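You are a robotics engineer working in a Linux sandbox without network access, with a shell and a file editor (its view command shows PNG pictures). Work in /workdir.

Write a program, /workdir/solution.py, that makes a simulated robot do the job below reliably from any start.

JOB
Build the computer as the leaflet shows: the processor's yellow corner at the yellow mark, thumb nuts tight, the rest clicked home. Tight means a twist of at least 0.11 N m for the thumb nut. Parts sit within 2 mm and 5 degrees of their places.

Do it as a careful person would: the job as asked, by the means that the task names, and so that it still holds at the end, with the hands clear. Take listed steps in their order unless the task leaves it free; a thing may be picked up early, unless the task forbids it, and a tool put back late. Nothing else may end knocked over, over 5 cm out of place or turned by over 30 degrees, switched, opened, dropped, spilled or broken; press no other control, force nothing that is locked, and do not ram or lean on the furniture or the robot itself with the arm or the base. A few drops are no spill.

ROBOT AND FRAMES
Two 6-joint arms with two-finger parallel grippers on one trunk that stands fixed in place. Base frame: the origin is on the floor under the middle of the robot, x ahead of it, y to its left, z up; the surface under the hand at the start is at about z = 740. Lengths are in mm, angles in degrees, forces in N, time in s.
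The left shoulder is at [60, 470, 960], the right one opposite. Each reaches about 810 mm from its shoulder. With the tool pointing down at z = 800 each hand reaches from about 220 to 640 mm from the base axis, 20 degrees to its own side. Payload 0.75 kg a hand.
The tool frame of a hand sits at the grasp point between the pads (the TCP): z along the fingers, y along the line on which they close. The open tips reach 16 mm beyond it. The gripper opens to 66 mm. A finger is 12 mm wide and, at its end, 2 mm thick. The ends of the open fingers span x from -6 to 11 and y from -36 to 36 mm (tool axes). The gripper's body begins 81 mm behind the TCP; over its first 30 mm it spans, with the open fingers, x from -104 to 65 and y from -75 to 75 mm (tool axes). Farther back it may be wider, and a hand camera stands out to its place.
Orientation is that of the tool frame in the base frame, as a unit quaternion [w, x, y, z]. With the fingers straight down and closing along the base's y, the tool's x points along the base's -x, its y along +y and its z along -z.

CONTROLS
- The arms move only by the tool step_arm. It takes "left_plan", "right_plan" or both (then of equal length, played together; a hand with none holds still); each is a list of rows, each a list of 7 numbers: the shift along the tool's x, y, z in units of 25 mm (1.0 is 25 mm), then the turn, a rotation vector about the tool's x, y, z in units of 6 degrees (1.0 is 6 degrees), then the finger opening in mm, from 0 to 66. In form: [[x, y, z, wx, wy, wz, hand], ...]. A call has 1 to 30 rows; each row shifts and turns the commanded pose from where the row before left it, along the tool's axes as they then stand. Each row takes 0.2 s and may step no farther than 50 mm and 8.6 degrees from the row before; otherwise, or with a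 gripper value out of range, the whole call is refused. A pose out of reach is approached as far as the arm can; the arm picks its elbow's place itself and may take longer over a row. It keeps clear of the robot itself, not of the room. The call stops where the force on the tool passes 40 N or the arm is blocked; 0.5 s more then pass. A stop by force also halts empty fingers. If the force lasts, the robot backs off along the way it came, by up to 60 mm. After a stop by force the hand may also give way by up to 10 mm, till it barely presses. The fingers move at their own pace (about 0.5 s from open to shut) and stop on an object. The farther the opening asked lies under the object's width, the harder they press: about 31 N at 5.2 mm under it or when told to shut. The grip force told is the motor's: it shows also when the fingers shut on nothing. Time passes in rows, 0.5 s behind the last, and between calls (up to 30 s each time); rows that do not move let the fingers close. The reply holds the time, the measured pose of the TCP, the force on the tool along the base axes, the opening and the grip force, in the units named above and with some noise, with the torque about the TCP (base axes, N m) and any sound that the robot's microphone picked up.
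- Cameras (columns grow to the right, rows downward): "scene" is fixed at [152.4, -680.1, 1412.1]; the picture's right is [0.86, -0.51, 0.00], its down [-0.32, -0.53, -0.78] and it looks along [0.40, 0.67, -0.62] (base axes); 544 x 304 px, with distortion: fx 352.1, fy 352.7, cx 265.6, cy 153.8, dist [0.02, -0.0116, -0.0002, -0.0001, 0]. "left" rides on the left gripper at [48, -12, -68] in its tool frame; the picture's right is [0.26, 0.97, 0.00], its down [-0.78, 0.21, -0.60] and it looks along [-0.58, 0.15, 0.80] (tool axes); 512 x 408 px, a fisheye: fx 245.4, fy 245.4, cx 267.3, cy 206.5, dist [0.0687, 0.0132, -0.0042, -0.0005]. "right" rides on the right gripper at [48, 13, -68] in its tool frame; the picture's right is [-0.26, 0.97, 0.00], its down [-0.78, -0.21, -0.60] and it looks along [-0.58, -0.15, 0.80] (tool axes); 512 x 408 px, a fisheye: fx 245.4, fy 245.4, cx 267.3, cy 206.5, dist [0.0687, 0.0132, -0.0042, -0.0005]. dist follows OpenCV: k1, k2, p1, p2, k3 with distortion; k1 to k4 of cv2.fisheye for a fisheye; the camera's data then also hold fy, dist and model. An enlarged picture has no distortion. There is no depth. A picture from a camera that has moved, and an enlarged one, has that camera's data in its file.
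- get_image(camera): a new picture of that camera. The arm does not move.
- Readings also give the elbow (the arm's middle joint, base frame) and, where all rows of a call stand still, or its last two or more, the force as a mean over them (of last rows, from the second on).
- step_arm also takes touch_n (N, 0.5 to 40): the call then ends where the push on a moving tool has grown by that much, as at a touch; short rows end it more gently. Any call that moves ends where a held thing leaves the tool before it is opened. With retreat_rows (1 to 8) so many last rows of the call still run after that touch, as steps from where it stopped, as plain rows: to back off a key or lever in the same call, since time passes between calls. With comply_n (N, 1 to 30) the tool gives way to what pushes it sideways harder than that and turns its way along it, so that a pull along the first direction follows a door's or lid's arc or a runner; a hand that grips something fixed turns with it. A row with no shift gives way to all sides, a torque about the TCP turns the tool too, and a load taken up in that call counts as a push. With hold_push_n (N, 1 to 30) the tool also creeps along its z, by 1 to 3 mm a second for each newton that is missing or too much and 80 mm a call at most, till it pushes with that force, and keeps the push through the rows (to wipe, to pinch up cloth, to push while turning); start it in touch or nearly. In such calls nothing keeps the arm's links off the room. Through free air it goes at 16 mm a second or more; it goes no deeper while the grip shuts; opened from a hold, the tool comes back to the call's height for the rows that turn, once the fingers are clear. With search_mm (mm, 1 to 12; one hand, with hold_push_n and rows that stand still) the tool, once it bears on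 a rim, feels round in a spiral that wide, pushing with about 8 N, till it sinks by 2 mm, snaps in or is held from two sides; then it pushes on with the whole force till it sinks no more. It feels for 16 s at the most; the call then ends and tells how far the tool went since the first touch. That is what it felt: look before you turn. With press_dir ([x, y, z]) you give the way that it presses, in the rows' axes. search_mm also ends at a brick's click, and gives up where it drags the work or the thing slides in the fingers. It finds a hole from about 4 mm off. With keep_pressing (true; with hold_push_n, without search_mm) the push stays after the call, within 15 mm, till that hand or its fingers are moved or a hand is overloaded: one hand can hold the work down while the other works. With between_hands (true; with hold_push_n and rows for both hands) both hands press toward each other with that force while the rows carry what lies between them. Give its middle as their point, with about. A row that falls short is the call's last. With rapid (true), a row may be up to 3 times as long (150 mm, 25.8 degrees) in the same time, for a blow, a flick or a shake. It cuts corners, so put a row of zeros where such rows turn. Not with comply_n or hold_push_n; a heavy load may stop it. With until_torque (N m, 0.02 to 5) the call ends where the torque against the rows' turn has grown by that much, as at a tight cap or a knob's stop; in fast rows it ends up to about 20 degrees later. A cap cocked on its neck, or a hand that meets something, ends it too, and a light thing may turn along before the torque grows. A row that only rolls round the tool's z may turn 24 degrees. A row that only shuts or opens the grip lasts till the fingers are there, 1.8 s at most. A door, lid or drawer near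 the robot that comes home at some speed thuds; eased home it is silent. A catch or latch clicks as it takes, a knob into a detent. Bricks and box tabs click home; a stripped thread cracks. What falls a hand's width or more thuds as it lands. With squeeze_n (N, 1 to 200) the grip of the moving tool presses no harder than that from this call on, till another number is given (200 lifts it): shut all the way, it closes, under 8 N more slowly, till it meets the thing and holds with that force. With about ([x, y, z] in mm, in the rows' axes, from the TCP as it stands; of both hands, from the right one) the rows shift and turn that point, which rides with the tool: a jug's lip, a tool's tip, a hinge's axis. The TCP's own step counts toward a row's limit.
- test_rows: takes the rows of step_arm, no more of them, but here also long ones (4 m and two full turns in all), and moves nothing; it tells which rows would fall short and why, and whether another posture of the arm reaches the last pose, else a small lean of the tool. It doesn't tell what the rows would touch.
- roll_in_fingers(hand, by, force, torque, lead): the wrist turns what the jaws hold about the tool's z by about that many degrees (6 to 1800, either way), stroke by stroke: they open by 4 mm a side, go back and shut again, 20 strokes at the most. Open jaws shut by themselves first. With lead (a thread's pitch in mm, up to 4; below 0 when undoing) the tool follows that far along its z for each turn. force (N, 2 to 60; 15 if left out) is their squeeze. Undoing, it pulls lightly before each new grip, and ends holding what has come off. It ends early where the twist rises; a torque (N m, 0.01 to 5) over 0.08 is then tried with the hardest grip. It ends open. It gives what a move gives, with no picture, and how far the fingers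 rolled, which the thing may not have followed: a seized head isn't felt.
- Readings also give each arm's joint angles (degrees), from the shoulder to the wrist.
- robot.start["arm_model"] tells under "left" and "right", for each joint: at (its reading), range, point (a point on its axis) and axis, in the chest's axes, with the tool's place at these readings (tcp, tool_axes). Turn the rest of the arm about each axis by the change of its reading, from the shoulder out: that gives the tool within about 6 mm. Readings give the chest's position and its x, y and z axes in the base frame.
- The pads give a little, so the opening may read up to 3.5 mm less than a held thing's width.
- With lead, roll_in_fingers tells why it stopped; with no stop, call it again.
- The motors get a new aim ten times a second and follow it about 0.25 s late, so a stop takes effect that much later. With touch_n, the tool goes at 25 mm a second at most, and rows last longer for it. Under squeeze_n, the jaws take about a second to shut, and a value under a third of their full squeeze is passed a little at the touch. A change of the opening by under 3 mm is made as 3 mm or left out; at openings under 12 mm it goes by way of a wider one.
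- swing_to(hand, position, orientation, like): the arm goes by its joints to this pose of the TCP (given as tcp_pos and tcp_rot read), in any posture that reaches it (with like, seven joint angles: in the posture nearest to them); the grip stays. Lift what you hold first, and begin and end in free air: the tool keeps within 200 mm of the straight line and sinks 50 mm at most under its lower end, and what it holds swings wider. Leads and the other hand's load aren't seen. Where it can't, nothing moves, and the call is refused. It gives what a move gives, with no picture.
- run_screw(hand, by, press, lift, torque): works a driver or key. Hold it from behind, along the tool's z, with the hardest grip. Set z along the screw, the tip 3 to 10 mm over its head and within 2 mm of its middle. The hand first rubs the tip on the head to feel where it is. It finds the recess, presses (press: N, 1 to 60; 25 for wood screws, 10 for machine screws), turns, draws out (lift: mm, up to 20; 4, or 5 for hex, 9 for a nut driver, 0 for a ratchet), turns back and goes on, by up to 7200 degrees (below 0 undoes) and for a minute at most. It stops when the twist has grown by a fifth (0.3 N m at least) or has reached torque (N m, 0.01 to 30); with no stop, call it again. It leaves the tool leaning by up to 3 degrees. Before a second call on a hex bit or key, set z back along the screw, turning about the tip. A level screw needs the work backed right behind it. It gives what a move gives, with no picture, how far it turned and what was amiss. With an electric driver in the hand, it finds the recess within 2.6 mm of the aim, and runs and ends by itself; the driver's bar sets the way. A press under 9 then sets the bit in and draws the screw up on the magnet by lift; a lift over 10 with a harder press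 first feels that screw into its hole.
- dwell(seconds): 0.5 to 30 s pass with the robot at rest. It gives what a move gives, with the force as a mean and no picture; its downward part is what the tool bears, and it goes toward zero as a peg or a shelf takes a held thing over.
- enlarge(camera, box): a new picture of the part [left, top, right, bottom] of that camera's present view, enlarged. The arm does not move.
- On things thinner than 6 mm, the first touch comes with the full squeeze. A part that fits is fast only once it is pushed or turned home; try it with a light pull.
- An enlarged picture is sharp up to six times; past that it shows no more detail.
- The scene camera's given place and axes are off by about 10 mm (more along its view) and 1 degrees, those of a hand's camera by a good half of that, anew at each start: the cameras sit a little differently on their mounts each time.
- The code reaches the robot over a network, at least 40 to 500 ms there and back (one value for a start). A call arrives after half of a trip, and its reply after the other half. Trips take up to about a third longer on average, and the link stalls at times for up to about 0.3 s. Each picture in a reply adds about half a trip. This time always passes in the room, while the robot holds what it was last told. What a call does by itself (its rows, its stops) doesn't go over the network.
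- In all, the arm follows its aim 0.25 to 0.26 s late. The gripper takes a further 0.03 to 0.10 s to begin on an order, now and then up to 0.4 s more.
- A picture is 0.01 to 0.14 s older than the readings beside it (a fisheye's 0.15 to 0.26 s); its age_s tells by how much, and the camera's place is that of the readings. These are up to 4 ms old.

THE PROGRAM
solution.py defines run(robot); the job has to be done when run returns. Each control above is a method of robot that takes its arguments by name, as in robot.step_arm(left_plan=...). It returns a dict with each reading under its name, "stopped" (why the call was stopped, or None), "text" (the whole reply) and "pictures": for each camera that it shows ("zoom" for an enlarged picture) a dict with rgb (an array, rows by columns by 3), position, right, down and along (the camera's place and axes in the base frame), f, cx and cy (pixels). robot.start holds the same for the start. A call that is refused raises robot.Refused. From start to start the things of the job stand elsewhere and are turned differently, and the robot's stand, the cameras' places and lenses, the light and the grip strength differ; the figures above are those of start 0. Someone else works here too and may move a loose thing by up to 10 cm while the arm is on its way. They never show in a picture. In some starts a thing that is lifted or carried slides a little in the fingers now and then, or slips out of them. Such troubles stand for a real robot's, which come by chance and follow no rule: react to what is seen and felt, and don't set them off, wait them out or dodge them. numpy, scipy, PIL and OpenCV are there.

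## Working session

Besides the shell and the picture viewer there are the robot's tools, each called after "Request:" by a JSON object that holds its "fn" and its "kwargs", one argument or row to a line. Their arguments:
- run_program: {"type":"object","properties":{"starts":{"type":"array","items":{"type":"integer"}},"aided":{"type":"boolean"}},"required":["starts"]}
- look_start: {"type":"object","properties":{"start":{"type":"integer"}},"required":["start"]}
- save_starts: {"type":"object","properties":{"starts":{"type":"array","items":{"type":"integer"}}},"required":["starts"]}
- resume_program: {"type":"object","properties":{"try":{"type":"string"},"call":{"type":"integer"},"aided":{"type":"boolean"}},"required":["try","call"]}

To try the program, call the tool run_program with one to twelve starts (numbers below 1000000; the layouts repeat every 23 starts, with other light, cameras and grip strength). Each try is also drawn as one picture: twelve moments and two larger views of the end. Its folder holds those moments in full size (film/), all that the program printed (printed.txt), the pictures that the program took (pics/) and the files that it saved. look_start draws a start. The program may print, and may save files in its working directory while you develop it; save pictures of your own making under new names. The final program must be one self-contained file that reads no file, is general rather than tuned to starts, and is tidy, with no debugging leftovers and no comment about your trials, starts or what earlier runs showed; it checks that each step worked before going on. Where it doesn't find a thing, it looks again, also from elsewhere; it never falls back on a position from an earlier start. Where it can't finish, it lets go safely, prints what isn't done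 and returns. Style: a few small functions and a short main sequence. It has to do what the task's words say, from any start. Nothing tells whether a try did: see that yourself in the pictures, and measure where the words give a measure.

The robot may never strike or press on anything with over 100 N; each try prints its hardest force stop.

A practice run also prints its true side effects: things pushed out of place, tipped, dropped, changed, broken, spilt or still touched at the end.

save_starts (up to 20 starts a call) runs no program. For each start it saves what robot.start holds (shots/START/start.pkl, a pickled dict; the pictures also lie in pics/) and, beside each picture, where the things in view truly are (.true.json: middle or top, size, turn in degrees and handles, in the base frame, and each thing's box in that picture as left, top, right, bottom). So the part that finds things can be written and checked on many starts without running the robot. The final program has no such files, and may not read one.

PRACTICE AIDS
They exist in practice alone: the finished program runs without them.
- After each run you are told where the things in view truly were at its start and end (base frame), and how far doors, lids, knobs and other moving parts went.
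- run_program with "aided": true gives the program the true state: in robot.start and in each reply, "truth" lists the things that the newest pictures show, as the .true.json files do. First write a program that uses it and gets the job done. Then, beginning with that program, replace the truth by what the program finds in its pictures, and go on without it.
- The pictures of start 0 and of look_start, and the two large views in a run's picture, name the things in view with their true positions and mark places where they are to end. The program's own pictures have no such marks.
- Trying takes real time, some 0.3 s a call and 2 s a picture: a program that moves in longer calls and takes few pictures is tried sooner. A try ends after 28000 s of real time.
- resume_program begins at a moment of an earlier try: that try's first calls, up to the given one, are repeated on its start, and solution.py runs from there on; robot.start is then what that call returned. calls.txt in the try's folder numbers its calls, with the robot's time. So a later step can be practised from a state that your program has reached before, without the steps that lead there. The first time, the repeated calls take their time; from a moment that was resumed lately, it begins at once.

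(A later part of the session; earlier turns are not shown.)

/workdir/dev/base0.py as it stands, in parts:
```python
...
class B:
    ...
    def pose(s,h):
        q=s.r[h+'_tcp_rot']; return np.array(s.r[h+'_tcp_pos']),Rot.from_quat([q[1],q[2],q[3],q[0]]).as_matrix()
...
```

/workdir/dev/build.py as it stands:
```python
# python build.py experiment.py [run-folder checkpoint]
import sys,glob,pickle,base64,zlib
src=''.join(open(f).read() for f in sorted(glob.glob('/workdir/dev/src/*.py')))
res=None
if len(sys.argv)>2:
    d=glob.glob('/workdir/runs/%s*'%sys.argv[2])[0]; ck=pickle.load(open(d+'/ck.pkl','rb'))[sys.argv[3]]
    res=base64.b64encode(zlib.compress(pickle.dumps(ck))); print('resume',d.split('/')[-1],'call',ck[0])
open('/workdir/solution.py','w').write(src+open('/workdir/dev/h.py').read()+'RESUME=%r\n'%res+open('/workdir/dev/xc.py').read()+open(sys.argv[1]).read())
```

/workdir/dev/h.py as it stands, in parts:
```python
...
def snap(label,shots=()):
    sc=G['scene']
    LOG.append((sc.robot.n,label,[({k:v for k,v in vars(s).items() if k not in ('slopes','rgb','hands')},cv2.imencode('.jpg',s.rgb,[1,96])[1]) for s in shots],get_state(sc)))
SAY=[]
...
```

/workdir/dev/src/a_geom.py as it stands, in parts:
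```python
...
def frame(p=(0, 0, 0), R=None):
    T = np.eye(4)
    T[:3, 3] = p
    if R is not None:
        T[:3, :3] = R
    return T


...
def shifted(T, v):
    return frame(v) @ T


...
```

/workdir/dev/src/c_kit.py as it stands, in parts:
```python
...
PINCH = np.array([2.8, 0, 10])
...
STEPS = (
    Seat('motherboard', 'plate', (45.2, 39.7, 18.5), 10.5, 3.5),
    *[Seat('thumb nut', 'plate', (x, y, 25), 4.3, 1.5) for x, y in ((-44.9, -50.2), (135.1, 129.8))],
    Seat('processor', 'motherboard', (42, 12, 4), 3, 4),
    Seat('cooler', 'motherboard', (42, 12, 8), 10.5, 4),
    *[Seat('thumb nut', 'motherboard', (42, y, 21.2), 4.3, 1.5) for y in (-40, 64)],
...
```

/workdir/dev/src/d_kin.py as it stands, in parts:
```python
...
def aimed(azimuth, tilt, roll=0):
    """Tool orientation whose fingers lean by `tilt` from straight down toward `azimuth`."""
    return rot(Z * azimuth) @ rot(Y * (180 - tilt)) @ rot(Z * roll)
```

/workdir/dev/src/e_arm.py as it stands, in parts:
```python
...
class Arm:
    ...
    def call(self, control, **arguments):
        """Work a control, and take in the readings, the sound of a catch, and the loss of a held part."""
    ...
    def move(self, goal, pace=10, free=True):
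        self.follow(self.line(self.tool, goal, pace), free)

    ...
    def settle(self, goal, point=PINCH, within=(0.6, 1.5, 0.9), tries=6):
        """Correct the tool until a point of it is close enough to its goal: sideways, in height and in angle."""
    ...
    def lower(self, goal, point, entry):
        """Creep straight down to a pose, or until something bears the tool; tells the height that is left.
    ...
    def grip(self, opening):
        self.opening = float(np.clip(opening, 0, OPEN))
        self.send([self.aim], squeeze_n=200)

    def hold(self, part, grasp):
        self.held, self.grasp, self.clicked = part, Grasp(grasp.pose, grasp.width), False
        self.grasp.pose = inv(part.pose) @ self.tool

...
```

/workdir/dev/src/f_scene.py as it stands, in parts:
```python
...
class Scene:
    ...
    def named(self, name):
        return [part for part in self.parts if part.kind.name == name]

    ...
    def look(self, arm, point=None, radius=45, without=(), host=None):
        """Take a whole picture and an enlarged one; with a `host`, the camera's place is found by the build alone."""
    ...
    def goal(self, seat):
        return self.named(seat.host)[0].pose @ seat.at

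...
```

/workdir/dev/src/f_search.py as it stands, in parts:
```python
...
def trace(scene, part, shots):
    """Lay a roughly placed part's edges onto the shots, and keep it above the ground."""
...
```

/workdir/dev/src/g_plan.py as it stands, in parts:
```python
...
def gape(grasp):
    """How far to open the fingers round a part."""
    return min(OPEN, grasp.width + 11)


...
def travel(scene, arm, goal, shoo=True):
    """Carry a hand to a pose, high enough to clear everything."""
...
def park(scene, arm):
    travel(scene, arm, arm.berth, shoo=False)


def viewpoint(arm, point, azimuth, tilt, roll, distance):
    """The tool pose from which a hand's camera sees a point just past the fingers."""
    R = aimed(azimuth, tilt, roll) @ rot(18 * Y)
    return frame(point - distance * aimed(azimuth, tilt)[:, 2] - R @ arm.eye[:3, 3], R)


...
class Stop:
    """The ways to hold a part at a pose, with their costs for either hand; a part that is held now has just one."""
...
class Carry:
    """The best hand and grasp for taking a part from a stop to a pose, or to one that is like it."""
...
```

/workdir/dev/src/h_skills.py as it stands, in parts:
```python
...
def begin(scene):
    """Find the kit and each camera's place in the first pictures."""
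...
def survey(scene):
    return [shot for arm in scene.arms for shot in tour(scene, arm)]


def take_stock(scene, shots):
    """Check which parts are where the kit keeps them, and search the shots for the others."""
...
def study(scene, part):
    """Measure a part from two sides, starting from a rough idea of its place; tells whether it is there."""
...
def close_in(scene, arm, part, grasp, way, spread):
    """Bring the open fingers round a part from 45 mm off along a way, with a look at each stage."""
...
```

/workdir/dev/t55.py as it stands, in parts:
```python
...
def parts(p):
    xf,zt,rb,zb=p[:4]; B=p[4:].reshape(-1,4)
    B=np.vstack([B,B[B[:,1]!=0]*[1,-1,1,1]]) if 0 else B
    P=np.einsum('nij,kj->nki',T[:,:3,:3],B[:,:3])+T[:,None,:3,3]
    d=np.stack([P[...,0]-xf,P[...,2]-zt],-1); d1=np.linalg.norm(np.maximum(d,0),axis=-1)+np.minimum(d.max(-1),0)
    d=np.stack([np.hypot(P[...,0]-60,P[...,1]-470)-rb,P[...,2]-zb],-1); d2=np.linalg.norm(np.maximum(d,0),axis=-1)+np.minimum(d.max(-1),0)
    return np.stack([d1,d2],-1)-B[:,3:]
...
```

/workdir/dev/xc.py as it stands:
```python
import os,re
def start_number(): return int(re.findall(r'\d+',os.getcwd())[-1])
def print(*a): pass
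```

View /workdir/v/a.png

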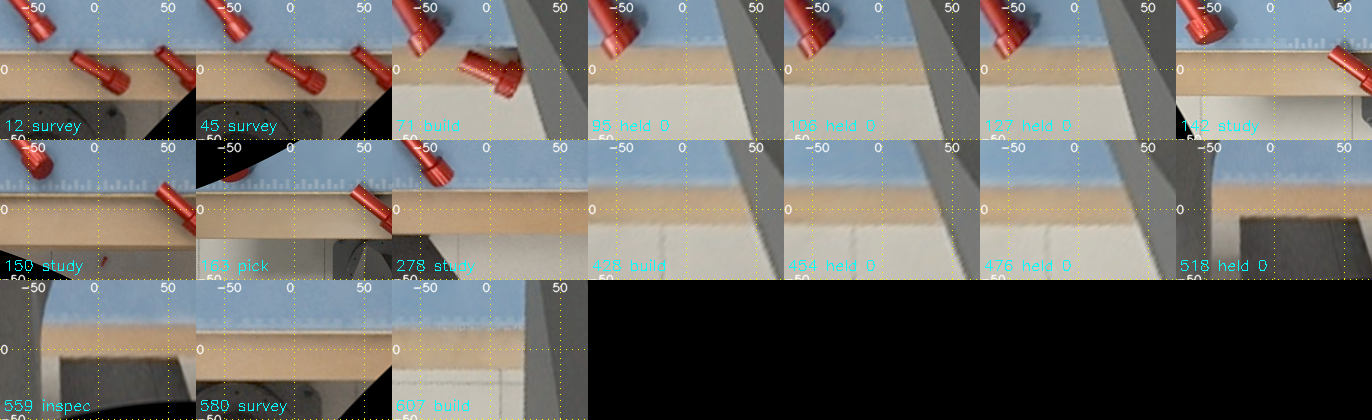

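```bash
cd /workdir/dev; cat > x13.py <<'EOF'
def experiment(scene):
    n=start_number(); left,right=scene.arms
    begin(scene); take_stock(scene,survey(scene))
    nut=min(scene.named('thumb nut'),key=lambda p:np.linalg.norm(p.middle-[-190,34,3]))
    study(scene,nut); builtins.print('nut',nut.middle,nut.pose[:3,2],'tip',nut.pose[:3,3])
    park(scene,left)
    travel(scene,right,viewpoint(right,nut.middle,75,45,0,330))
    def check(what):
        right.call('dwell',seconds=8)
        shots=scene.look(right,nut.middle,40); snap('nut',shots); before=nut.pose
        fit=trace(scene,nut,shots)
        builtins.print(what,'score %.2f'%fit.score,nut.middle,nut.pose[:3,2],[l for l in SAY if 'heard' in l])
    check('at first')
    board=scene.parts[1]
    if n==225:
        tool=frame((-60,400,35),aimed(0,0)); left.opening=0; travel(scene,left,tool,shoo=False); check('above')
        left.lower(shifted(tool,-22*Z),PINCH,0); check('touched the mat %s'%left.force)
        left.move(tool,5); check('off')
    g=Carry(scene,Stop(scene,board,board.kind.usual),scene.goal(STEPS[0])).grasp
    left.opening=gape(g); travel(scene,left,shifted(board.pose@g.pose,45*Z),shoo=False)
    close_in(scene,left,board,g,Z,[3,3,.5,.7,.7,3]); left.settle(shifted(board.pose@g.pose,1.5*Z)); check('round the board')
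    left.grip(0); check('gripped %s'%left.force)
    left.hold(board,g)
    for k in range(3):
        left.move(shifted(left.tool,(3,6,20)[k]*Z),1); check('lifted %s'%left.force)
T0=time.time()
LAST=16; WALL=900
EOF
python build.py x13.py
```

```text
(no output)
```

Request:
{"fn": "run_program", "kwargs": {
  "starts": [225,317]
}}

```text
start 225: the program ran to its end; ended at 290 s after 117 calls; force stops 0; side effects: pc nut2 on the floor; pc main is still touched; picture: runs/050_start225/film.png
truly, at the start (base frame, mm): green motherboard middle [550.0, 320.0, 775.0], turned -90.0 degrees; processor middle [385.0, 240.0, 760.0], turned -90.0 degrees; copper cooler middle [385.0, 360.0, 766.0], turned -90.0 degrees; thumb nut middle [316.0, 205.0, 752.0], turned 123.0 degrees; thumb nut middle [350.0, 115.0, 756.0], turned 109.0 degrees; thumb nut middle [309.0, 64.0, 751.0], turned -127.0 degrees; thumb nut middle [310.0, 5.0, 752.0], turned 152.0 degrees; cooler fan middle [380.0, -60.0, 755.0], turned -90.0 degrees; purple heat sink middle [365.0, -155.0, 755.0], turned -90.0 degrees; memory stick middle [590.0, -165.0, 768.0], turned -90.0 degrees; memory stick middle [590.0, -210.0, 768.0], turned -90.0 degrees; graphics card middle [480.0, -287.0, 787.0], turned -90.0 degrees; sound card middle [415.0, -291.0, 780.0], turned -90.0 degrees; teal drive middle [610.0, -270.0, 798.0], turned -90.0 degrees; teal drive middle [610.0, -330.0, 798.0], turned -90.0 degrees; green power button middle [360.0, -260.0, 761.0], turned -90.0 degrees
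truly, at the end (base frame, mm): green motherboard middle [548.0, 316.0, 801.0], turned -90.0 degrees; processor middle [385.0, 240.0, 760.0], turned -90.0 degrees; copper cooler middle [385.0, 360.0, 766.0], turned -90.0 degrees; thumb nut middle [316.0, 205.0, 752.0], turned 108.0 degrees; thumb nut middle [350.0, 115.0, 756.0], turned 109.0 degrees; thumb nut middle [291.0, 131.0, 21.0], turned 73.0 degrees; thumb nut middle [310.0, 5.0, 751.0], turned 152.0 degrees; cooler fan middle [380.0, -60.0, 755.0], turned -90.0 degrees; purple heat sink middle [365.0, -155.0, 755.0], turned -90.0 degrees; memory stick middle [590.0, -165.0, 768.0], turned -90.0 degrees; memory stick middle [590.0, -210.0, 768.0], turned -90.0 degrees; graphics card middle [480.0, -288.0, 787.0], turned -90.0 degrees; sound card middle [415.0, -291.0, 780.0], turned -90.0 degrees; teal drive middle [610.0, -270.0, 798.0], turned -90.0 degrees; teal drive middle [610.0, -330.0, 798.0], turned -90.0 degrees; green power button middle [360.0, -260.0, 761.0], turned -90.0 degrees
nut [-191.4    34.34    3.58] [-0.5  -0.86 -0.13] tip [-180.68   52.78    6.31]
at first score 0.69 [-190.89   35.56    2.17] [-0.5  -0.86 -0.12] []
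above score 0.70 [-190.63   36.08    2.13] [-0.5  -0.86 -0.12] []
touched the mat [-2.5  1.2 16.9] score 0.02 [-190.63   36.08    2.36] [-0.5  -0.86 -0.12] ['   #71 dwell: heard: thud, thud']
off score 0.03 [-190.63   36.08    2.36] [-0.5  -0.86 -0.12] ['   #71 dwell: heard: thud, thud']
round the board score 0.02 [-190.63   36.08    2.36] [-0.5  -0.86 -0.12] ['   #71 dwell: heard: thud, thud']
gripped [ 0.2  0.6 -0.2] score 0.03 [-190.63   36.08    2.36] [-0.5  -0.86 -0.12] ['   #71 dwell: heard: thud, thud']
lifted [ 1.1 -0.5 -2.7] score 0.03 [-190.63   36.08    2.36] [-0.5  -0.86 -0.12] ['   #71 dwell: heard: thud, thud']
lifted [ 1.2  0.2 -5.1] score 0.03 [-190.63   36.08    2.36] [-0.5  -0.86 -0.12] ['   #71 dwell: heard: thud, thud']
lifted [-0.4  0.1 -4.1] score 0.03 [-190.63   36.08    2.36] [-0.5  -0.86 -0.12] ['   #71 dwell: heard: thud, thud']

start 317: the program ran to its end; ended at 206 s after 89 calls; force stops 0; side effects: pc nut2 on the floor; pc main is still touched; picture: runs/050_start317/film.png
truly, at the start (base frame, mm): green motherboard middle [550.0, 320.0, 775.0], turned -90.0 degrees; processor middle [385.0, 240.0, 760.0], turned -90.0 degrees; copper cooler middle [385.0, 360.0, 766.0], turned -90.0 degrees; thumb nut middle [316.0, 205.0, 752.0], turned 123.0 degrees; thumb nut middle [350.0, 115.0, 756.0], turned 109.0 degrees; thumb nut middle [309.0, 64.0, 751.0], turned -127.0 degrees; thumb nut middle [310.0, 5.0, 752.0], turned 152.0 degrees; cooler fan middle [380.0, -60.0, 755.0], turned -90.0 degrees; purple heat sink middle [365.0, -155.0, 755.0], turned -90.0 degrees; memory stick middle [590.0, -165.0, 768.0], turned -90.0 degrees; memory stick middle [590.0, -210.0, 768.0], turned -90.0 degrees; graphics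 card middle [480.0, -287.0, 787.0], turned -90.0 degrees; sound card middle [415.0, -291.0, 780.0], turned -90.0 degrees; teal drive middle [610.0, -270.0, 798.0], turned -90.0 degrees; teal drive middle [610.0, -330.0, 798.0], turned -90.0 degrees; green power button middle [360.0, -260.0, 761.0], turned -90.0 degrees
truly, at the end (base frame, mm): green motherboard middle [551.0, 320.0, 801.0], turned -90.0 degrees; processor middle [385.0, 240.0, 760.0], turned -90.0 degrees; copper cooler middle [385.0, 360.0, 766.0], turned -90.0 degrees; thumb nut middle [316.0, 205.0, 752.0], turned 108.0 degrees; thumb nut middle [350.0, 115.0, 756.0], turned 109.0 degrees; thumb nut middle [373.0, 129.0, 8.0], turned 97.0 degrees; thumb nut middle [310.0, 5.0, 751.0], turned 152.0 degrees; cooler fan middle [380.0, -60.0, 755.0], turned -90.0 degrees; purple heat sink middle [365.0, -155.0, 755.0], turned -90.0 degrees; memory stick middle [590.0, -165.0, 768.0], turned -90.0 degrees; memory stick middle [590.0, -210.0, 768.0], turned -90.0 degrees; graphics card middle [480.0, -287.0, 787.0], turned -90.0 degrees; sound card middle [415.0, -291.0, 780.0], turned -90.0 degrees; teal drive middle [610.0, -270.0, 798.0], turned -90.0 degrees; teal drive middle [610.0, -330.0, 798.0], turned -90.0 degrees; green power button middle [360.0, -260.0, 761.0], turned -90.0 degrees
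nut [-191.36   34.09    3.14] [-0.5  -0.86 -0.13] tip [-180.65   52.52    5.95]
at first score 0.68 [-191.22   34.34    3.28] [-0.5  -0.86 -0.12] []
round the board score 0.69 [-191.11   34.29    3.21] [-0.5  -0.86 -0.12] []
gripped [-2.2 -0.9  0.1] score 0.01 [-191.11   34.29    3.21] [-0.5  -0.86 -0.12] ['   #71 dwell: heard: thud, thud']
lifted [ 0.6 -0.1 -4.5] score 0.02 [-191.11   34.29    3.21] [-0.5  -0.86 -0.12] ['   #71 dwell: heard: thud, thud']
lifted [ 1.3 -0.5 -5. ] score 0.02 [-191.11   34.29    3.21] [-0.5  -0.86 -0.12] ['   #71 dwell: heard: thud, thud']
lifted [ 0.9 -0.1 -4.4] score 0.01 [-191.11   34.29    3.21] [-0.5  -0.86 -0.12] ['   #71 dwell: heard: thud, thud']
```

```bash
cd /workdir/dev; ls; wc -l src/*; cat src/k_main.py
```

```text
ba.py
base0.py
bodyF.pkl
build.py
dv.py
e1.py
e101.py
e102.py
e103.py
e104.py
e105.py
e106.py
e107.py
e108.py
e2.py
e3.py
e4.py
e5.py
ed.py
final.py
final_v1.py
final_v2.py
geom.py
h.py
he29.pkl
head.txt
ix.py
kin.py
kit.py
kit_p.py
kit_p2.py
kit_p3.py
kit_p4.py
kit_p5.py
lg.py
lib.py
mont.py
o1.txt
o2.txt
p1.py
p2.py
p3.py
picks.pkl
poses29.pkl
poses29_a.pkl
sm.py
src
src_bak1
src_bak2
src_bak3
src_bak4
src_bak5
src_bak6
src_bak_046
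st.py
t1.py
t10.py
t11.py
t12.py
t13.py
t14.py
t15.py
t16.out
t16.py
t17.py
t18.py
t19.py
t2.py
t20.py
t21.py
t22.py
t23.py
t24.py
t25.py
t26.py
t27.py
t28.py
t29.py
t3.py
t30.py
t31.py
t32.py
t33.py
t34.py
t35.py
t36.py
t37.py
t38.py
t39.py
t4.py
t40.py
t41.py
t42.py
t43.py
t44.py
t45.py
t46.py
t47.py
t48.py
t49.py
t5.py
t50.py
t51.py
t52.py
t53.py
t54.py
t55.py
t56.py
t57.py
t6.py
t60.py
t61.py
t62.py
t63.py
t64.py
t65.py
t66.py
t67.py
t7.py
t70.py
t71.py
t72.py
t73.py
t74.py
t75.py
t76.py
t77.py
t78.py
t8.py
t80.py
t81.py
t82.py
t83.py
t84.py
t9.py
vc.py
vision.py
vl.py
vw.py
x1.py
x10.py
x11.py
x12.py
x13.py
x2.py
x3.py
x4.py
x5.py
x6.py
x7.py
x8.py
x9.py
xc.py
   216 src/a_geom.py
   208 src/b_vision.py
   248 src/c_kit.py
    70 src/d_kin.py
   305 src/e_arm.py
   183 src/f_scene.py
   163 src/f_search.py
   301 src/g_plan.py
   358 src/h_skills.py
    60 src/i_screw.py
   114 src/j_drag.py
   147 src/k_main.py
  2373 total


# ---------------------------------------------------------------- the job

def free_hand(scene, arm):
    """Draw a hand clear; it keeps a part that it holds, unless that has clicked home."""
    if arm.held and arm.clicked:
        arm.held.clicked, arm.held = True, None
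    if not arm.held and arm.opening == 0 and arm.width > 2:
        arm.grip(arm.width + 11)
    arm.regain()
    if arm.meeting:
        withdraw(scene, arm)
    elif arm.tool[2, 3] < 120:
        arm.move(shifted(arm.tool, 35 * Z), 5)


def recover(scene, trouble):
    """Free both hands, note where they met with trouble, and look where the plate is."""
    print('Trouble:', trouble)
    say('TROUBLE', trouble); snap('trouble')
    for arm in scene.arms:
        arm.mishaps.append(arm.tool)
    for _ in range(4):
        try:
            for arm in scene.arms:
                free_hand(scene, arm)
            for arm in scene.arms:
                if arm.held:
                    check_hold(scene, arm)
            return find_build(scene)
        except Trouble as more:
            print('Trouble:', more)
            say('TROUBLE2', more)


def let_go(scene):
    """Put down what is still held, and take both hands out of the way."""
    for arm, _ in product(scene.arms, range(3)):
        try:
            if arm.held:
                put_away(scene, arm)
        except Trouble as trouble:
            recover(scene, trouble)
    for arm in scene.arms:
        with suppress(Trouble):
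            if arm.held:
                arm.lower(shifted(arm.tool, (16 - arm.tool[2, 3]) * Z), PINCH, 0)
                release(arm)
        with suppress(Trouble):
            park(scene, arm)


def choose(scene, steps):
    """Of the parts that fit the first of these steps, the one that leaves the easiest ones for the later steps."""
    seats = [seat for seat in steps if seat.name == steps[0].name]
    parts = [part for part in scene.named(steps[0].name) if not part.fitted]
    starts = [Stop(scene, part, part.kind.usual) for part in parts if len(parts) > 1]
    costs = {(seat, start.part): min(Carry(scene, start, scene.goal(seat), seat.force, 6).cost, 6) if start.part.seen else 9
             for seat in seats for start in starts}
    return min(permutations(parts), key=lambda order: sum(
        costs.get(pair, 0) * (1.1 if pair[0] is steps[0] else 1) for pair in zip(seats, order)))[0]


def misfit(part, goal):
    """How far a part's foot is beside and above a goal, and how far the corners are off for its lean."""
    goal = part.like(goal)
    *aside, height = gap(part.pose, goal)[:3]
    return np.hypot(*aside), height, np.linalg.norm(gap(part.pose, goal)[3:])


def in_seat(scene, seat, part):
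    """Whether a part is in its seat, but for a last push or turn."""
    aside, height, lean = misfit(part, scene.goal(seat))
    if part.kind.name == 'thumb nut':
        return aside < 4.5 and -RUN - 3 < height < seat.inside + 1.5 and lean < 10
    if seat.force:
        return part.clicked or (aside < 2.5 and -2.5 < height < seat.inside + 1 and lean < 8)
    return aside < 2 and -2.5 < height < 1.6 and lean < 3.5


def secure(scene, seat, part):
    """Tighten a part or click it home, and check that it is."""
    host, goal = scene.named(seat.host)[0], part.like(scene.goal(seat))
    if part.kind.name == 'thumb nut':
        goal = shifted(goal, -RUN * Z)
        arm, tight, left = screw(scene, part, goal, np.clip(misfit(part, goal)[1] + 1.5, 0, RUN), host)
        scene.track_build(scene.other(arm), 3)
        part.pose = goal = shifted(part.like(scene.goal(seat)), -RUN * Z)
        seen = inspect(scene, arm, part, host)
        say('screwed', tight, left, seen, misfit(part, goal))
        if not (tight and left < 0.8 or seen and misfit(part, goal)[1] < (2.5 if tight else 1.5)):
            raise Trouble('the thumb nut is not down')
    elif seat.force and not part.clicked and not push_home(scene, part, seat, host):
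        raise Trouble('the %s does not click' % part.kind.name)
    part.pose, part.sure, part.fitted = goal, True, True


def fit_part(scene, seat, part):
    """Go on with a step from whatever is there, till its part is fast in its seat."""
    if not part.sure and not scene.holder(part):
        find(scene, part)
    if scene.holder(part) or not in_seat(scene, seat, part):
        install(scene, seat, part)
    if not in_seat(scene, seat, part):
        raise Trouble('the %s does not sit right' % seat.name)
    secure(scene, seat, part)


def attempt(scene, action, *arguments):
    """Try something several times, with a recovery after each trouble; tells whether it worked."""
    for arm in scene.arms:
        arm.mishaps = []
    for _ in range(8):
        try:
            action(scene, *arguments)
            return True
        except Trouble as trouble:
            recover(scene, trouble)
    return False


def look_round(scene):
    """Check each camera's place on its hand against several backgrounds, and see where the parts are."""
    for arm in scene.arms:
        before = arm.eye
        scene.calibrate_eye(arm, tour(scene, arm))
        if np.linalg.norm(gap(arm.eye, before)[:3]) > 2:
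            arm.doubt = FIRST_DOUBT
    take_stock(scene, survey(scene))


def do_step(scene, index):
    """Do one of the leaflet's steps; the plate is drawn within reach before each stage of the build."""
    if index in STAGES:
        bring_within_reach(scene, *STAGES[index])
    return attempt(scene, fit_part, STEPS[index], choose(scene, STEPS[index:]))


def run(robot):
    scene, done = Scene(robot), 0
    begin(scene)
    if attempt(scene, look_round):
        while done < len(STEPS) and do_step(scene, done):
            done += 1
    let_go(scene)
    print('Not fitted: ' + ', '.join(seat.name for seat in STEPS[done:]) if STEPS[done:] else 'The computer is built.')
```

```bash
cd /workdir/dev; cat src/g_plan.py
```

```text
# ---------------------------------------------------------------- planning

TIP_SKIN, ROOT_SKIN, PALM_SKIN = Shape(FINGER[:1]).skin(4), Shape(FINGER[1:]).skin(10), PALM.skin(12)
FIXTURES = Shape(BENCH.solids[4:]).skin(6)
BALL = unit([(x, y, z) for x in (-1, 0, 1) for y in (-1, 0, 1) for z in (-1, 0, 1) if x or y or z])


def hand_skin(arm, opening):
    """Points on a hand in the tool frame, and the room that each of them wants."""
    fingers = [(skin + Y * opening / 2) * [1, s, 1] for skin in (TIP_SKIN, ROOT_SKIN) for s in (1, -1)]
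    camera = apply(EYES[arm.side], 10.5 * BALL - 11 * Z)
    points = np.vstack(fingers + [camera, PALM_SKIN])
    return points, np.interp(points[:, 2], [-100, -60, 0], [5, 3.5, 0])


def room(scene, arm, tool, opening, moved=None):
    """The room that a hand has to spare at a pose, with some parts put at other poses."""
    points, wanted = hand_skin(arm, opening)
    points, moved = apply(tool, points), moved or {}
    spare = [(body.distance(points) - wanted).min() for body in (scene.bench, scene.leaflet)]
    for part in scene.parts:
        if part.seen or part in moved:
            free = (Body(part.shape, moved.get(part, part.pose)).distance(points) - wanted).min()
            spare.append(max(free, 0.1 + free / 60) if part.rolls and part not in moved else free)
    return min(spare)


def headroom(scene, arm, tool):
    """The room round a hand and its load on the way somewhere."""
    points = hand_skin(arm, arm.width)[0][::3]
    if arm.held:
        points = np.vstack([points, apply(inv(arm.grasp.pose), arm.held.kind.skin)])
    points = apply(tool, points)
    bodies = [scene.bench, scene.leaflet] + [p for p in scene.parts if p.seen and p is not arm.held]
    return min(body.distance(points).min() for body in bodies)


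def gape(grasp):
    """How far to open the fingers round a part."""
    return min(OPEN, grasp.width + 11)


def snug_gape(scene, arm, part, grasp):
    """The opening that leaves the fingers the most room between a part and what stands beside it."""
    tool = shifted(part.pose @ grasp.pose, 2 * Z)
    return max(gape(grasp) - np.arange(6), key=lambda opening: room(scene, arm, tool, opening, {part: part.pose}) + opening / 6)


def reach_cost(arm, tools, spare=0):
    """What it costs to work at one or many poses: infinite out of reach, more near the joints' limits or leaning."""
    margin = np.minimum(arm.margin(tools), arm.margin(shifted(tools, 25 * Z)) + 2)
    lean = np.arccos(np.clip(-tools[..., 2, 2], -1, 1))
    cost = 3 * np.exp((spare - np.maximum(margin, 0)) / 2.5) + 0.25 * lean * (1 + lean ** 2) + arm.dread(tools)
    return np.where(margin > 0, cost, np.inf)


def room_cost(scene, arm, part, pose, grasp):
    spare = np.inf
    for lift, opening in ((0, gape(grasp)), (14, gape(grasp)), (0, grasp.width + 1)):
        moved = {part: pose if opening > grasp.width + 1 else shifted(pose, -999 * Z)}
        spare = min(spare, room(scene, arm, shifted(pose @ grasp.pose, lift * Z), opening, moved))
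        if spare <= 0:
            return np.inf
    return 2 * np.exp(-spare)


def elbow_room(scene, arm, q, other_q=None, links=slice(None)):
    """The room between an arm, or some of its links, and the other arm."""
    other = scene.other(arm)
    balls = other.balls(other.q if other_q is None else other_q)
    return (np.linalg.norm(arm.balls(q)[:, None] - balls, axis=2) - RADII - RADII[:, None])[links].min()


def travel(scene, arm, goal, shoo=True):
    """Carry a hand to a pose, high enough to clear everything."""
    start, wanted = arm.tool, 24 + (0.2 * arm.held.shape.radius if arm.held else 0)
    for height in np.arange(min(start[2, 3], goal[2, 3]), 330, 15):
        high = [shifted(T, Z * max(0, height - T[2, 3])) for T in (start, goal)]
        ends = arm.solve(high[0], arm.q), arm.solve(high[1])
        count = int(max(np.abs(ends[1] - ends[0]).max() / 7, np.linalg.norm(gap(*high)[:3]) / 30)) + 2
        across = list(np.linspace(*ends, count))
        if all(headroom(scene, arm, arm.true(q)) > wanted and arm.clearance(forward(arm.side, q)) > 10 for q in across):
            break
    down = [arm.solve(between(high[1], goal, s), ends[1]) for s in np.linspace(0, 1, int((high[1] - goal)[2, 3] / 15) + 2)]
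    if shoo and min(elbow_room(scene, arm, q) for q in across + down) < 25:
        park(scene, scene.other(arm))
    if high[0][2, 3] > start[2, 3] + 1:
        arm.follow(arm.line(start, high[0], 15)[:-2])
    arm.regain()
    if min(abs(q[4]) for q in across) < 12:
        for q in across[4::5] + across[-1:]:
            arm.swing(q + arm.slack(q).mean(0))
        across = []
    arm.follow(across + down)


def park(scene, arm):
    travel(scene, arm, arm.berth, shoo=False)


def viewpoint(arm, point, azimuth, tilt, roll, distance):
    """The tool pose from which a hand's camera sees a point just past the fingers."""
    R = aimed(azimuth, tilt, roll) @ rot(18 * Y)
    return frame(point - distance * aimed(azimuth, tilt)[:, 2] - R @ arm.eye[:3, 3], R)


def visible(scene, camera, points, other, q, without):
    """The share of some points that a camera can see past the other arm, at these joint angles, and the parts."""
    rays, far = unit(points - camera), np.linalg.norm(points - camera, axis=1)
    bodies = other.bodies(q) + [scene.bench, scene.leaflet] + [p for p in scene.parts if p.seen and p not in without]
    balls = other.balls(q)[LINKS_ONLY] - camera
    along = np.clip(rays @ balls.T, 0, far[:, None])
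    hidden = ((balls ** 2).sum(1) - 2 * along * (rays @ balls.T) + along ** 2 < RADII[LINKS_ONLY] ** 2).any(1)
    return np.mean((cast(bodies, camera, rays)[0] > far - 1) & ~hidden)


def vantage(scene, arm, part, pose, dislike, trip=()):
    """The cost and pose of a hand's best view of a part at a pose, clear of the other arm's joint angles in `trip`."""
    points, point = apply(pose, part.kind.skin[::max(1, len(part.kind.skin) // 60)]), apply(pose, part.shape.middle)
    other, options = scene.other(arm), []
    for azimuth, tilt, roll, distance in product(range(-180, 180, 15), (12, 25, 38, 50, 60), (0, 180), (170, 220, 280, 340)):
        tool = viewpoint(arm, point, azimuth, tilt, roll, distance + part.shape.radius / 2)
        if arm.margin(tool) > 4:
            q = arm.solve(tool)
            options.append((distance / 400 + dislike(azimuth, tilt) + np.abs(q - arm.q).max() / 400 + arm.dread(tool), tool, q))
    best = np.inf, None
    for cost, tool, q in sorted(options, key=lambda option: option[0]):
        if cost < best[0] and all(elbow_room(scene, arm, q, at) > 35 for at in trip) and headroom(scene, arm, tool) > 28:
            cost += 3 * (1 - visible(scene, (tool @ arm.eye)[:3, 3], points, other, trip[0] if trip else other.q, [part]))
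            best = min(best, (cost, tool), key=lambda option: option[0])
    return best


def approach(scene, part, dislike):
    """Take the free hand that can see a part best to where it does."""
    busy = [arm.q for arm in scene.arms if arm.held]
    views = [(*vantage(scene, arm, part, part.pose, dislike, busy), arm) for arm in scene.arms if not arm.held]
    _, tool, arm = min(views, key=lambda view: view[0])
    if tool is None:
        raise Trouble('no camera gets a view of the %s' % part.kind.name)
    arm.opening = OPEN
    travel(scene, arm, tool)
    return arm


def watch(scene, arm, part, pose, grasp):
    """Take a free hand to where it sees a part well at a pose, out of the way of the other hand's trip there."""
    other, ends = scene.other(arm), (pose @ grasp.pose, part.pose @ grasp.pose)
    trip = [*(other.solve(T) for T in ends), *np.linspace(*(other.solve(shifted(T, 60 * Z)) for T in ends), 5)]
    closing, steep = heading(ends[0][:3, 1]), 48 if part.shape.radius < 120 else 38

    def dislike(azimuth, tilt):
        aside = np.sin(np.radians(azimuth - closing)) ** 2
        return (0.5 * aside + 2 * aside ** 2) * (0.3 if part.kind.turns is ANY_TURN else 1) + abs(tilt - steep) / 40

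    _, post = vantage(scene, arm, part, pose, dislike, trip)
    if post is not None:
        arm.opening = OPEN
        travel(scene, arm, post)
        scene.track_build(arm, 2)
        scene.look(arm, apply(pose, part.shape.middle), part.shape.radius + 25, host=scene.parts[0])


class Rooms:
    """What the lack of room round a part costs for each grasp, worked out only once."""

    def __init__(self, scene, part):
        self.scene, self.part, self.known = scene, part, {}

    def __call__(self, a, pose, grasp):
        key = a, ((pose @ grasp.pose).round(1) + 0.0).tobytes()
            self.known[key] = room_cost(self.scene, self.scene.arms[a], self.part, pose, grasp)


def cheapest(tables, extra, limit=15):
    """The least cost in each of some tables, and its index; `extra` adds to an index's cost, and is slow to ask."""
    rows, asked = np.array(tables).reshape(len(tables), -1), set()
    while True:
        fresh = set(rows.argmin(1)[rows.min(1) < limit]) - asked
        if not fresh:
            return np.where(rows.min(1) < limit, rows.min(1), np.inf), np.array(np.unravel_index(rows.argmin(1), np.shape(tables[0]))).T
        for k in fresh:
            rows[:, k] += extra(*np.unravel_index(k, np.shape(tables[0])))
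        asked |= fresh


class Stop:
    """The ways to hold a part at a pose, with their costs for either hand; a part that is held now has just one."""

    def __init__(self, scene, part, grips, pose=None, force=0):
        holder = scene.holder(part) if pose is None else None
        self.part, self.pose, self.rooms = part, part.pose if pose is None else pose, not holder and Rooms(scene, part)
        if holder:
            self.grips, self.costs = Grips([holder.grasp]), np.where([[arm is holder] for arm in scene.arms], 0, np.inf)
        else:
            self.grips, self.costs = grips, grips.costs + [reach_cost(arm, self.pose @ grips.tools, force / 10) for arm in scene.arms]

    def room(self, a, g):
        return self.rooms and self.rooms(a, self.pose, self.grips.grasps[g])

    def full_costs(self):
        """The costs with those for room, which take long to work out."""
        return np.array([[cost + self.room(a, g) if cost < 6 else np.inf for g, cost in enumerate(row)]
                         for a, row in enumerate(self.costs)])


class Carry:
    """The best hand and grasp for taking a part from a stop to a pose, or to one that is like it."""

    def __init__(self, scene, start, goal, force=0, limit=15):
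        kind, grips, rooms = start.part.kind, start.grips, Rooms(scene, start.part)
        ends = kind.alike(goal)
        costs = np.array([[reach_cost(arm, end @ grips.tools, force / 10) for end in ends] for arm in scene.arms])
        costs += start.costs[:, None] + np.abs(wrap(np.array(kind.turns)))[:, None] / 900
        (self.cost,), ((a, e, g),) = cheapest(
            [costs], lambda a, e, g: start.room(a, g) + (start.room(a, g) < limit and rooms(a, ends[e], grips.grasps[g])), limit)
        self.arm, self.grasp, self.end = scene.arms[a], grips.grasps[g], ends[e]


def free_spots(scene, part):
    """Some poses in which a part can rest on the near side of the mat, with room round it."""
    kind, rng = part.kind, np.random.default_rng(0)
    points = np.vstack([FIXTURES] + [apply(other.pose, other.kind.skin) for other in scene.parts if other.seen and other is not part])
    points = points[(points[:, 0] < 20) & (points[:, 2] < 45)]
    spots = [frame((x, y, 0), rot(Z * turn)) @ kind.rest for x, y, turn in rng.uniform((-165, -240, 0), (-85, 280, 360), (1500, 3))]
    feet = kind.hull[apply(kind.rest, kind.hull)[:, 2] < 2]
    return [spot for spot in spots if apply(spot, feet)[:, 0].min() > -172
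            and kind.shape.distance(apply(inv(spot), points), 8).min() > 6][:300]


def plan_relay(scene, part, goal, force, limit):
    """The first of two carries by way of a free spot on the mat, if they cost less than the limit."""
    usual, spots, start = part.kind.usual, free_spots(scene, part), Stop(scene, part, part.kind.every)
    legs = (start.grips, start.full_costs()), (usual, np.min([Stop(scene, part, usual, end).costs for end in part.kind.alike(goal)], 0))
    rough = [sum(np.min(costs + [reach_cost(arm, spot @ grips.tools) for arm in scene.arms]) for grips, costs in legs) for spot in spots]
    best = None
    for k in np.argsort(rough)[:25]:
        if rough[k] > limit - (1.5 if best else 0):
            break
        second = Carry(scene, Stop(scene, part, usual, spots[k]), goal, force, limit)
        first = Carry(scene, start, spots[k], 0, limit - second.cost) if second.cost < limit else second
        if first.cost + second.cost < limit:
            limit, best = first.cost + second.cost, first
    return best


MEETINGS = np.array([frame(at, aimed(*turn)) for at in ((280, 0, 140), (340, 0, 170))
                     for turn in product(range(0, 360, 20), range(10, 90, 15), range(0, 360, 20))])
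STAND_OFF = 110


def hands_room(*hands):
    """The room between two hands on one part, each given with its grasp, while either of them draws back."""
    spare = 30
    for (arm, grasp), (other, held) in permutations(hands):
        points, wanted = hand_skin(arm, gape(grasp))
        tree = cKDTree(apply(held.pose, np.vstack([hand_skin(other, width)[0] for width in (held.width, gape(held))])))
        for distance in (0, 20, 45, 75):
            if spare > -3:
                apart, _ = tree.query(apply(backed(grasp.pose, distance), points), distance_upper_bound=35)
                spare = min(spare, (apart - 2.4 * wanted - 4).min())
    return spare


def plan_meeting(scene, giver, held, grasp):
    """The cost and the giver's pose of the best place in the air for the other hand to take a part over."""
    arms = giver, scene.other(giver)
    tools = shifted(MEETINGS, (arms[0].shoulder + arms[1].shoulder) * [0.5, 0.5, 0])
    tools = tools[giver.margin(tools) > 5]
    poses = tools, tools @ inv(held.pose) @ grasp.pose
    costs = sum(reach_cost(arm, T, 4) + reach_cost(arm, backed(T, STAND_OFF)) / 4 for arm, T in zip(arms, poses))
    for k in np.argsort(costs)[:min(8, np.sum(costs < 8))]:
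        joints = [arm.solve(T[k]) for arm, T in zip(arms, poses)]
        ways = [np.linspace(arm.solve(arm.berth), arm.solve(backed(T[k], STAND_OFF)), 6) for arm, T in zip(arms, poses)]
        if all(elbow_room(scene, arm, q, other_q, LINKS_ONLY) > 10 and min(elbow_room(scene, arm, at, other_q) for at in way) > 0
               for arm, q, other_q, way in zip(arms, joints, joints[::-1], ways)):
            return costs[k], tools[k]
    return np.inf, None


def plan_hand_over(scene, part, goal, force):
    """The hand that takes up a part, its grasp, the other hand's grasp and their meeting, if there are such."""
    usual, start = part.kind.usual, Stop(scene, part, part.kind.every)
    then = np.min([Stop(scene, part, usual, end, force).full_costs() for end in part.kind.alike(goal)[:4]], 0)
    costs = start.full_costs()[:, :, None] + np.minimum(then, 6 + usual.costs)[::-1, None]
    order = np.argsort(costs - 0.6 * np.random.default_rng().gumbel(size=costs.shape), None)[:600]
    least, best = 20, None
    for a, g, h in zip(*np.unravel_index(order, costs.shape)):
        giver, held, grasp = scene.arms[a], start.grips.grasps[g], usual.grasps[h]
        spare = hands_room((giver, held), (scene.other(giver), grasp)) if costs[a, g, h] + 1 < least else 0
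        cost = costs[a, g, h] + 2 * np.exp(-spare / 4)
        if spare > 0 and cost + 1 < least:
            more, meeting = plan_meeting(scene, giver, held, grasp)
            if cost + more < least:
                least, best = cost + more, (giver, held, grasp, meeting)
    say('hand-over plan', least)
    return best
```

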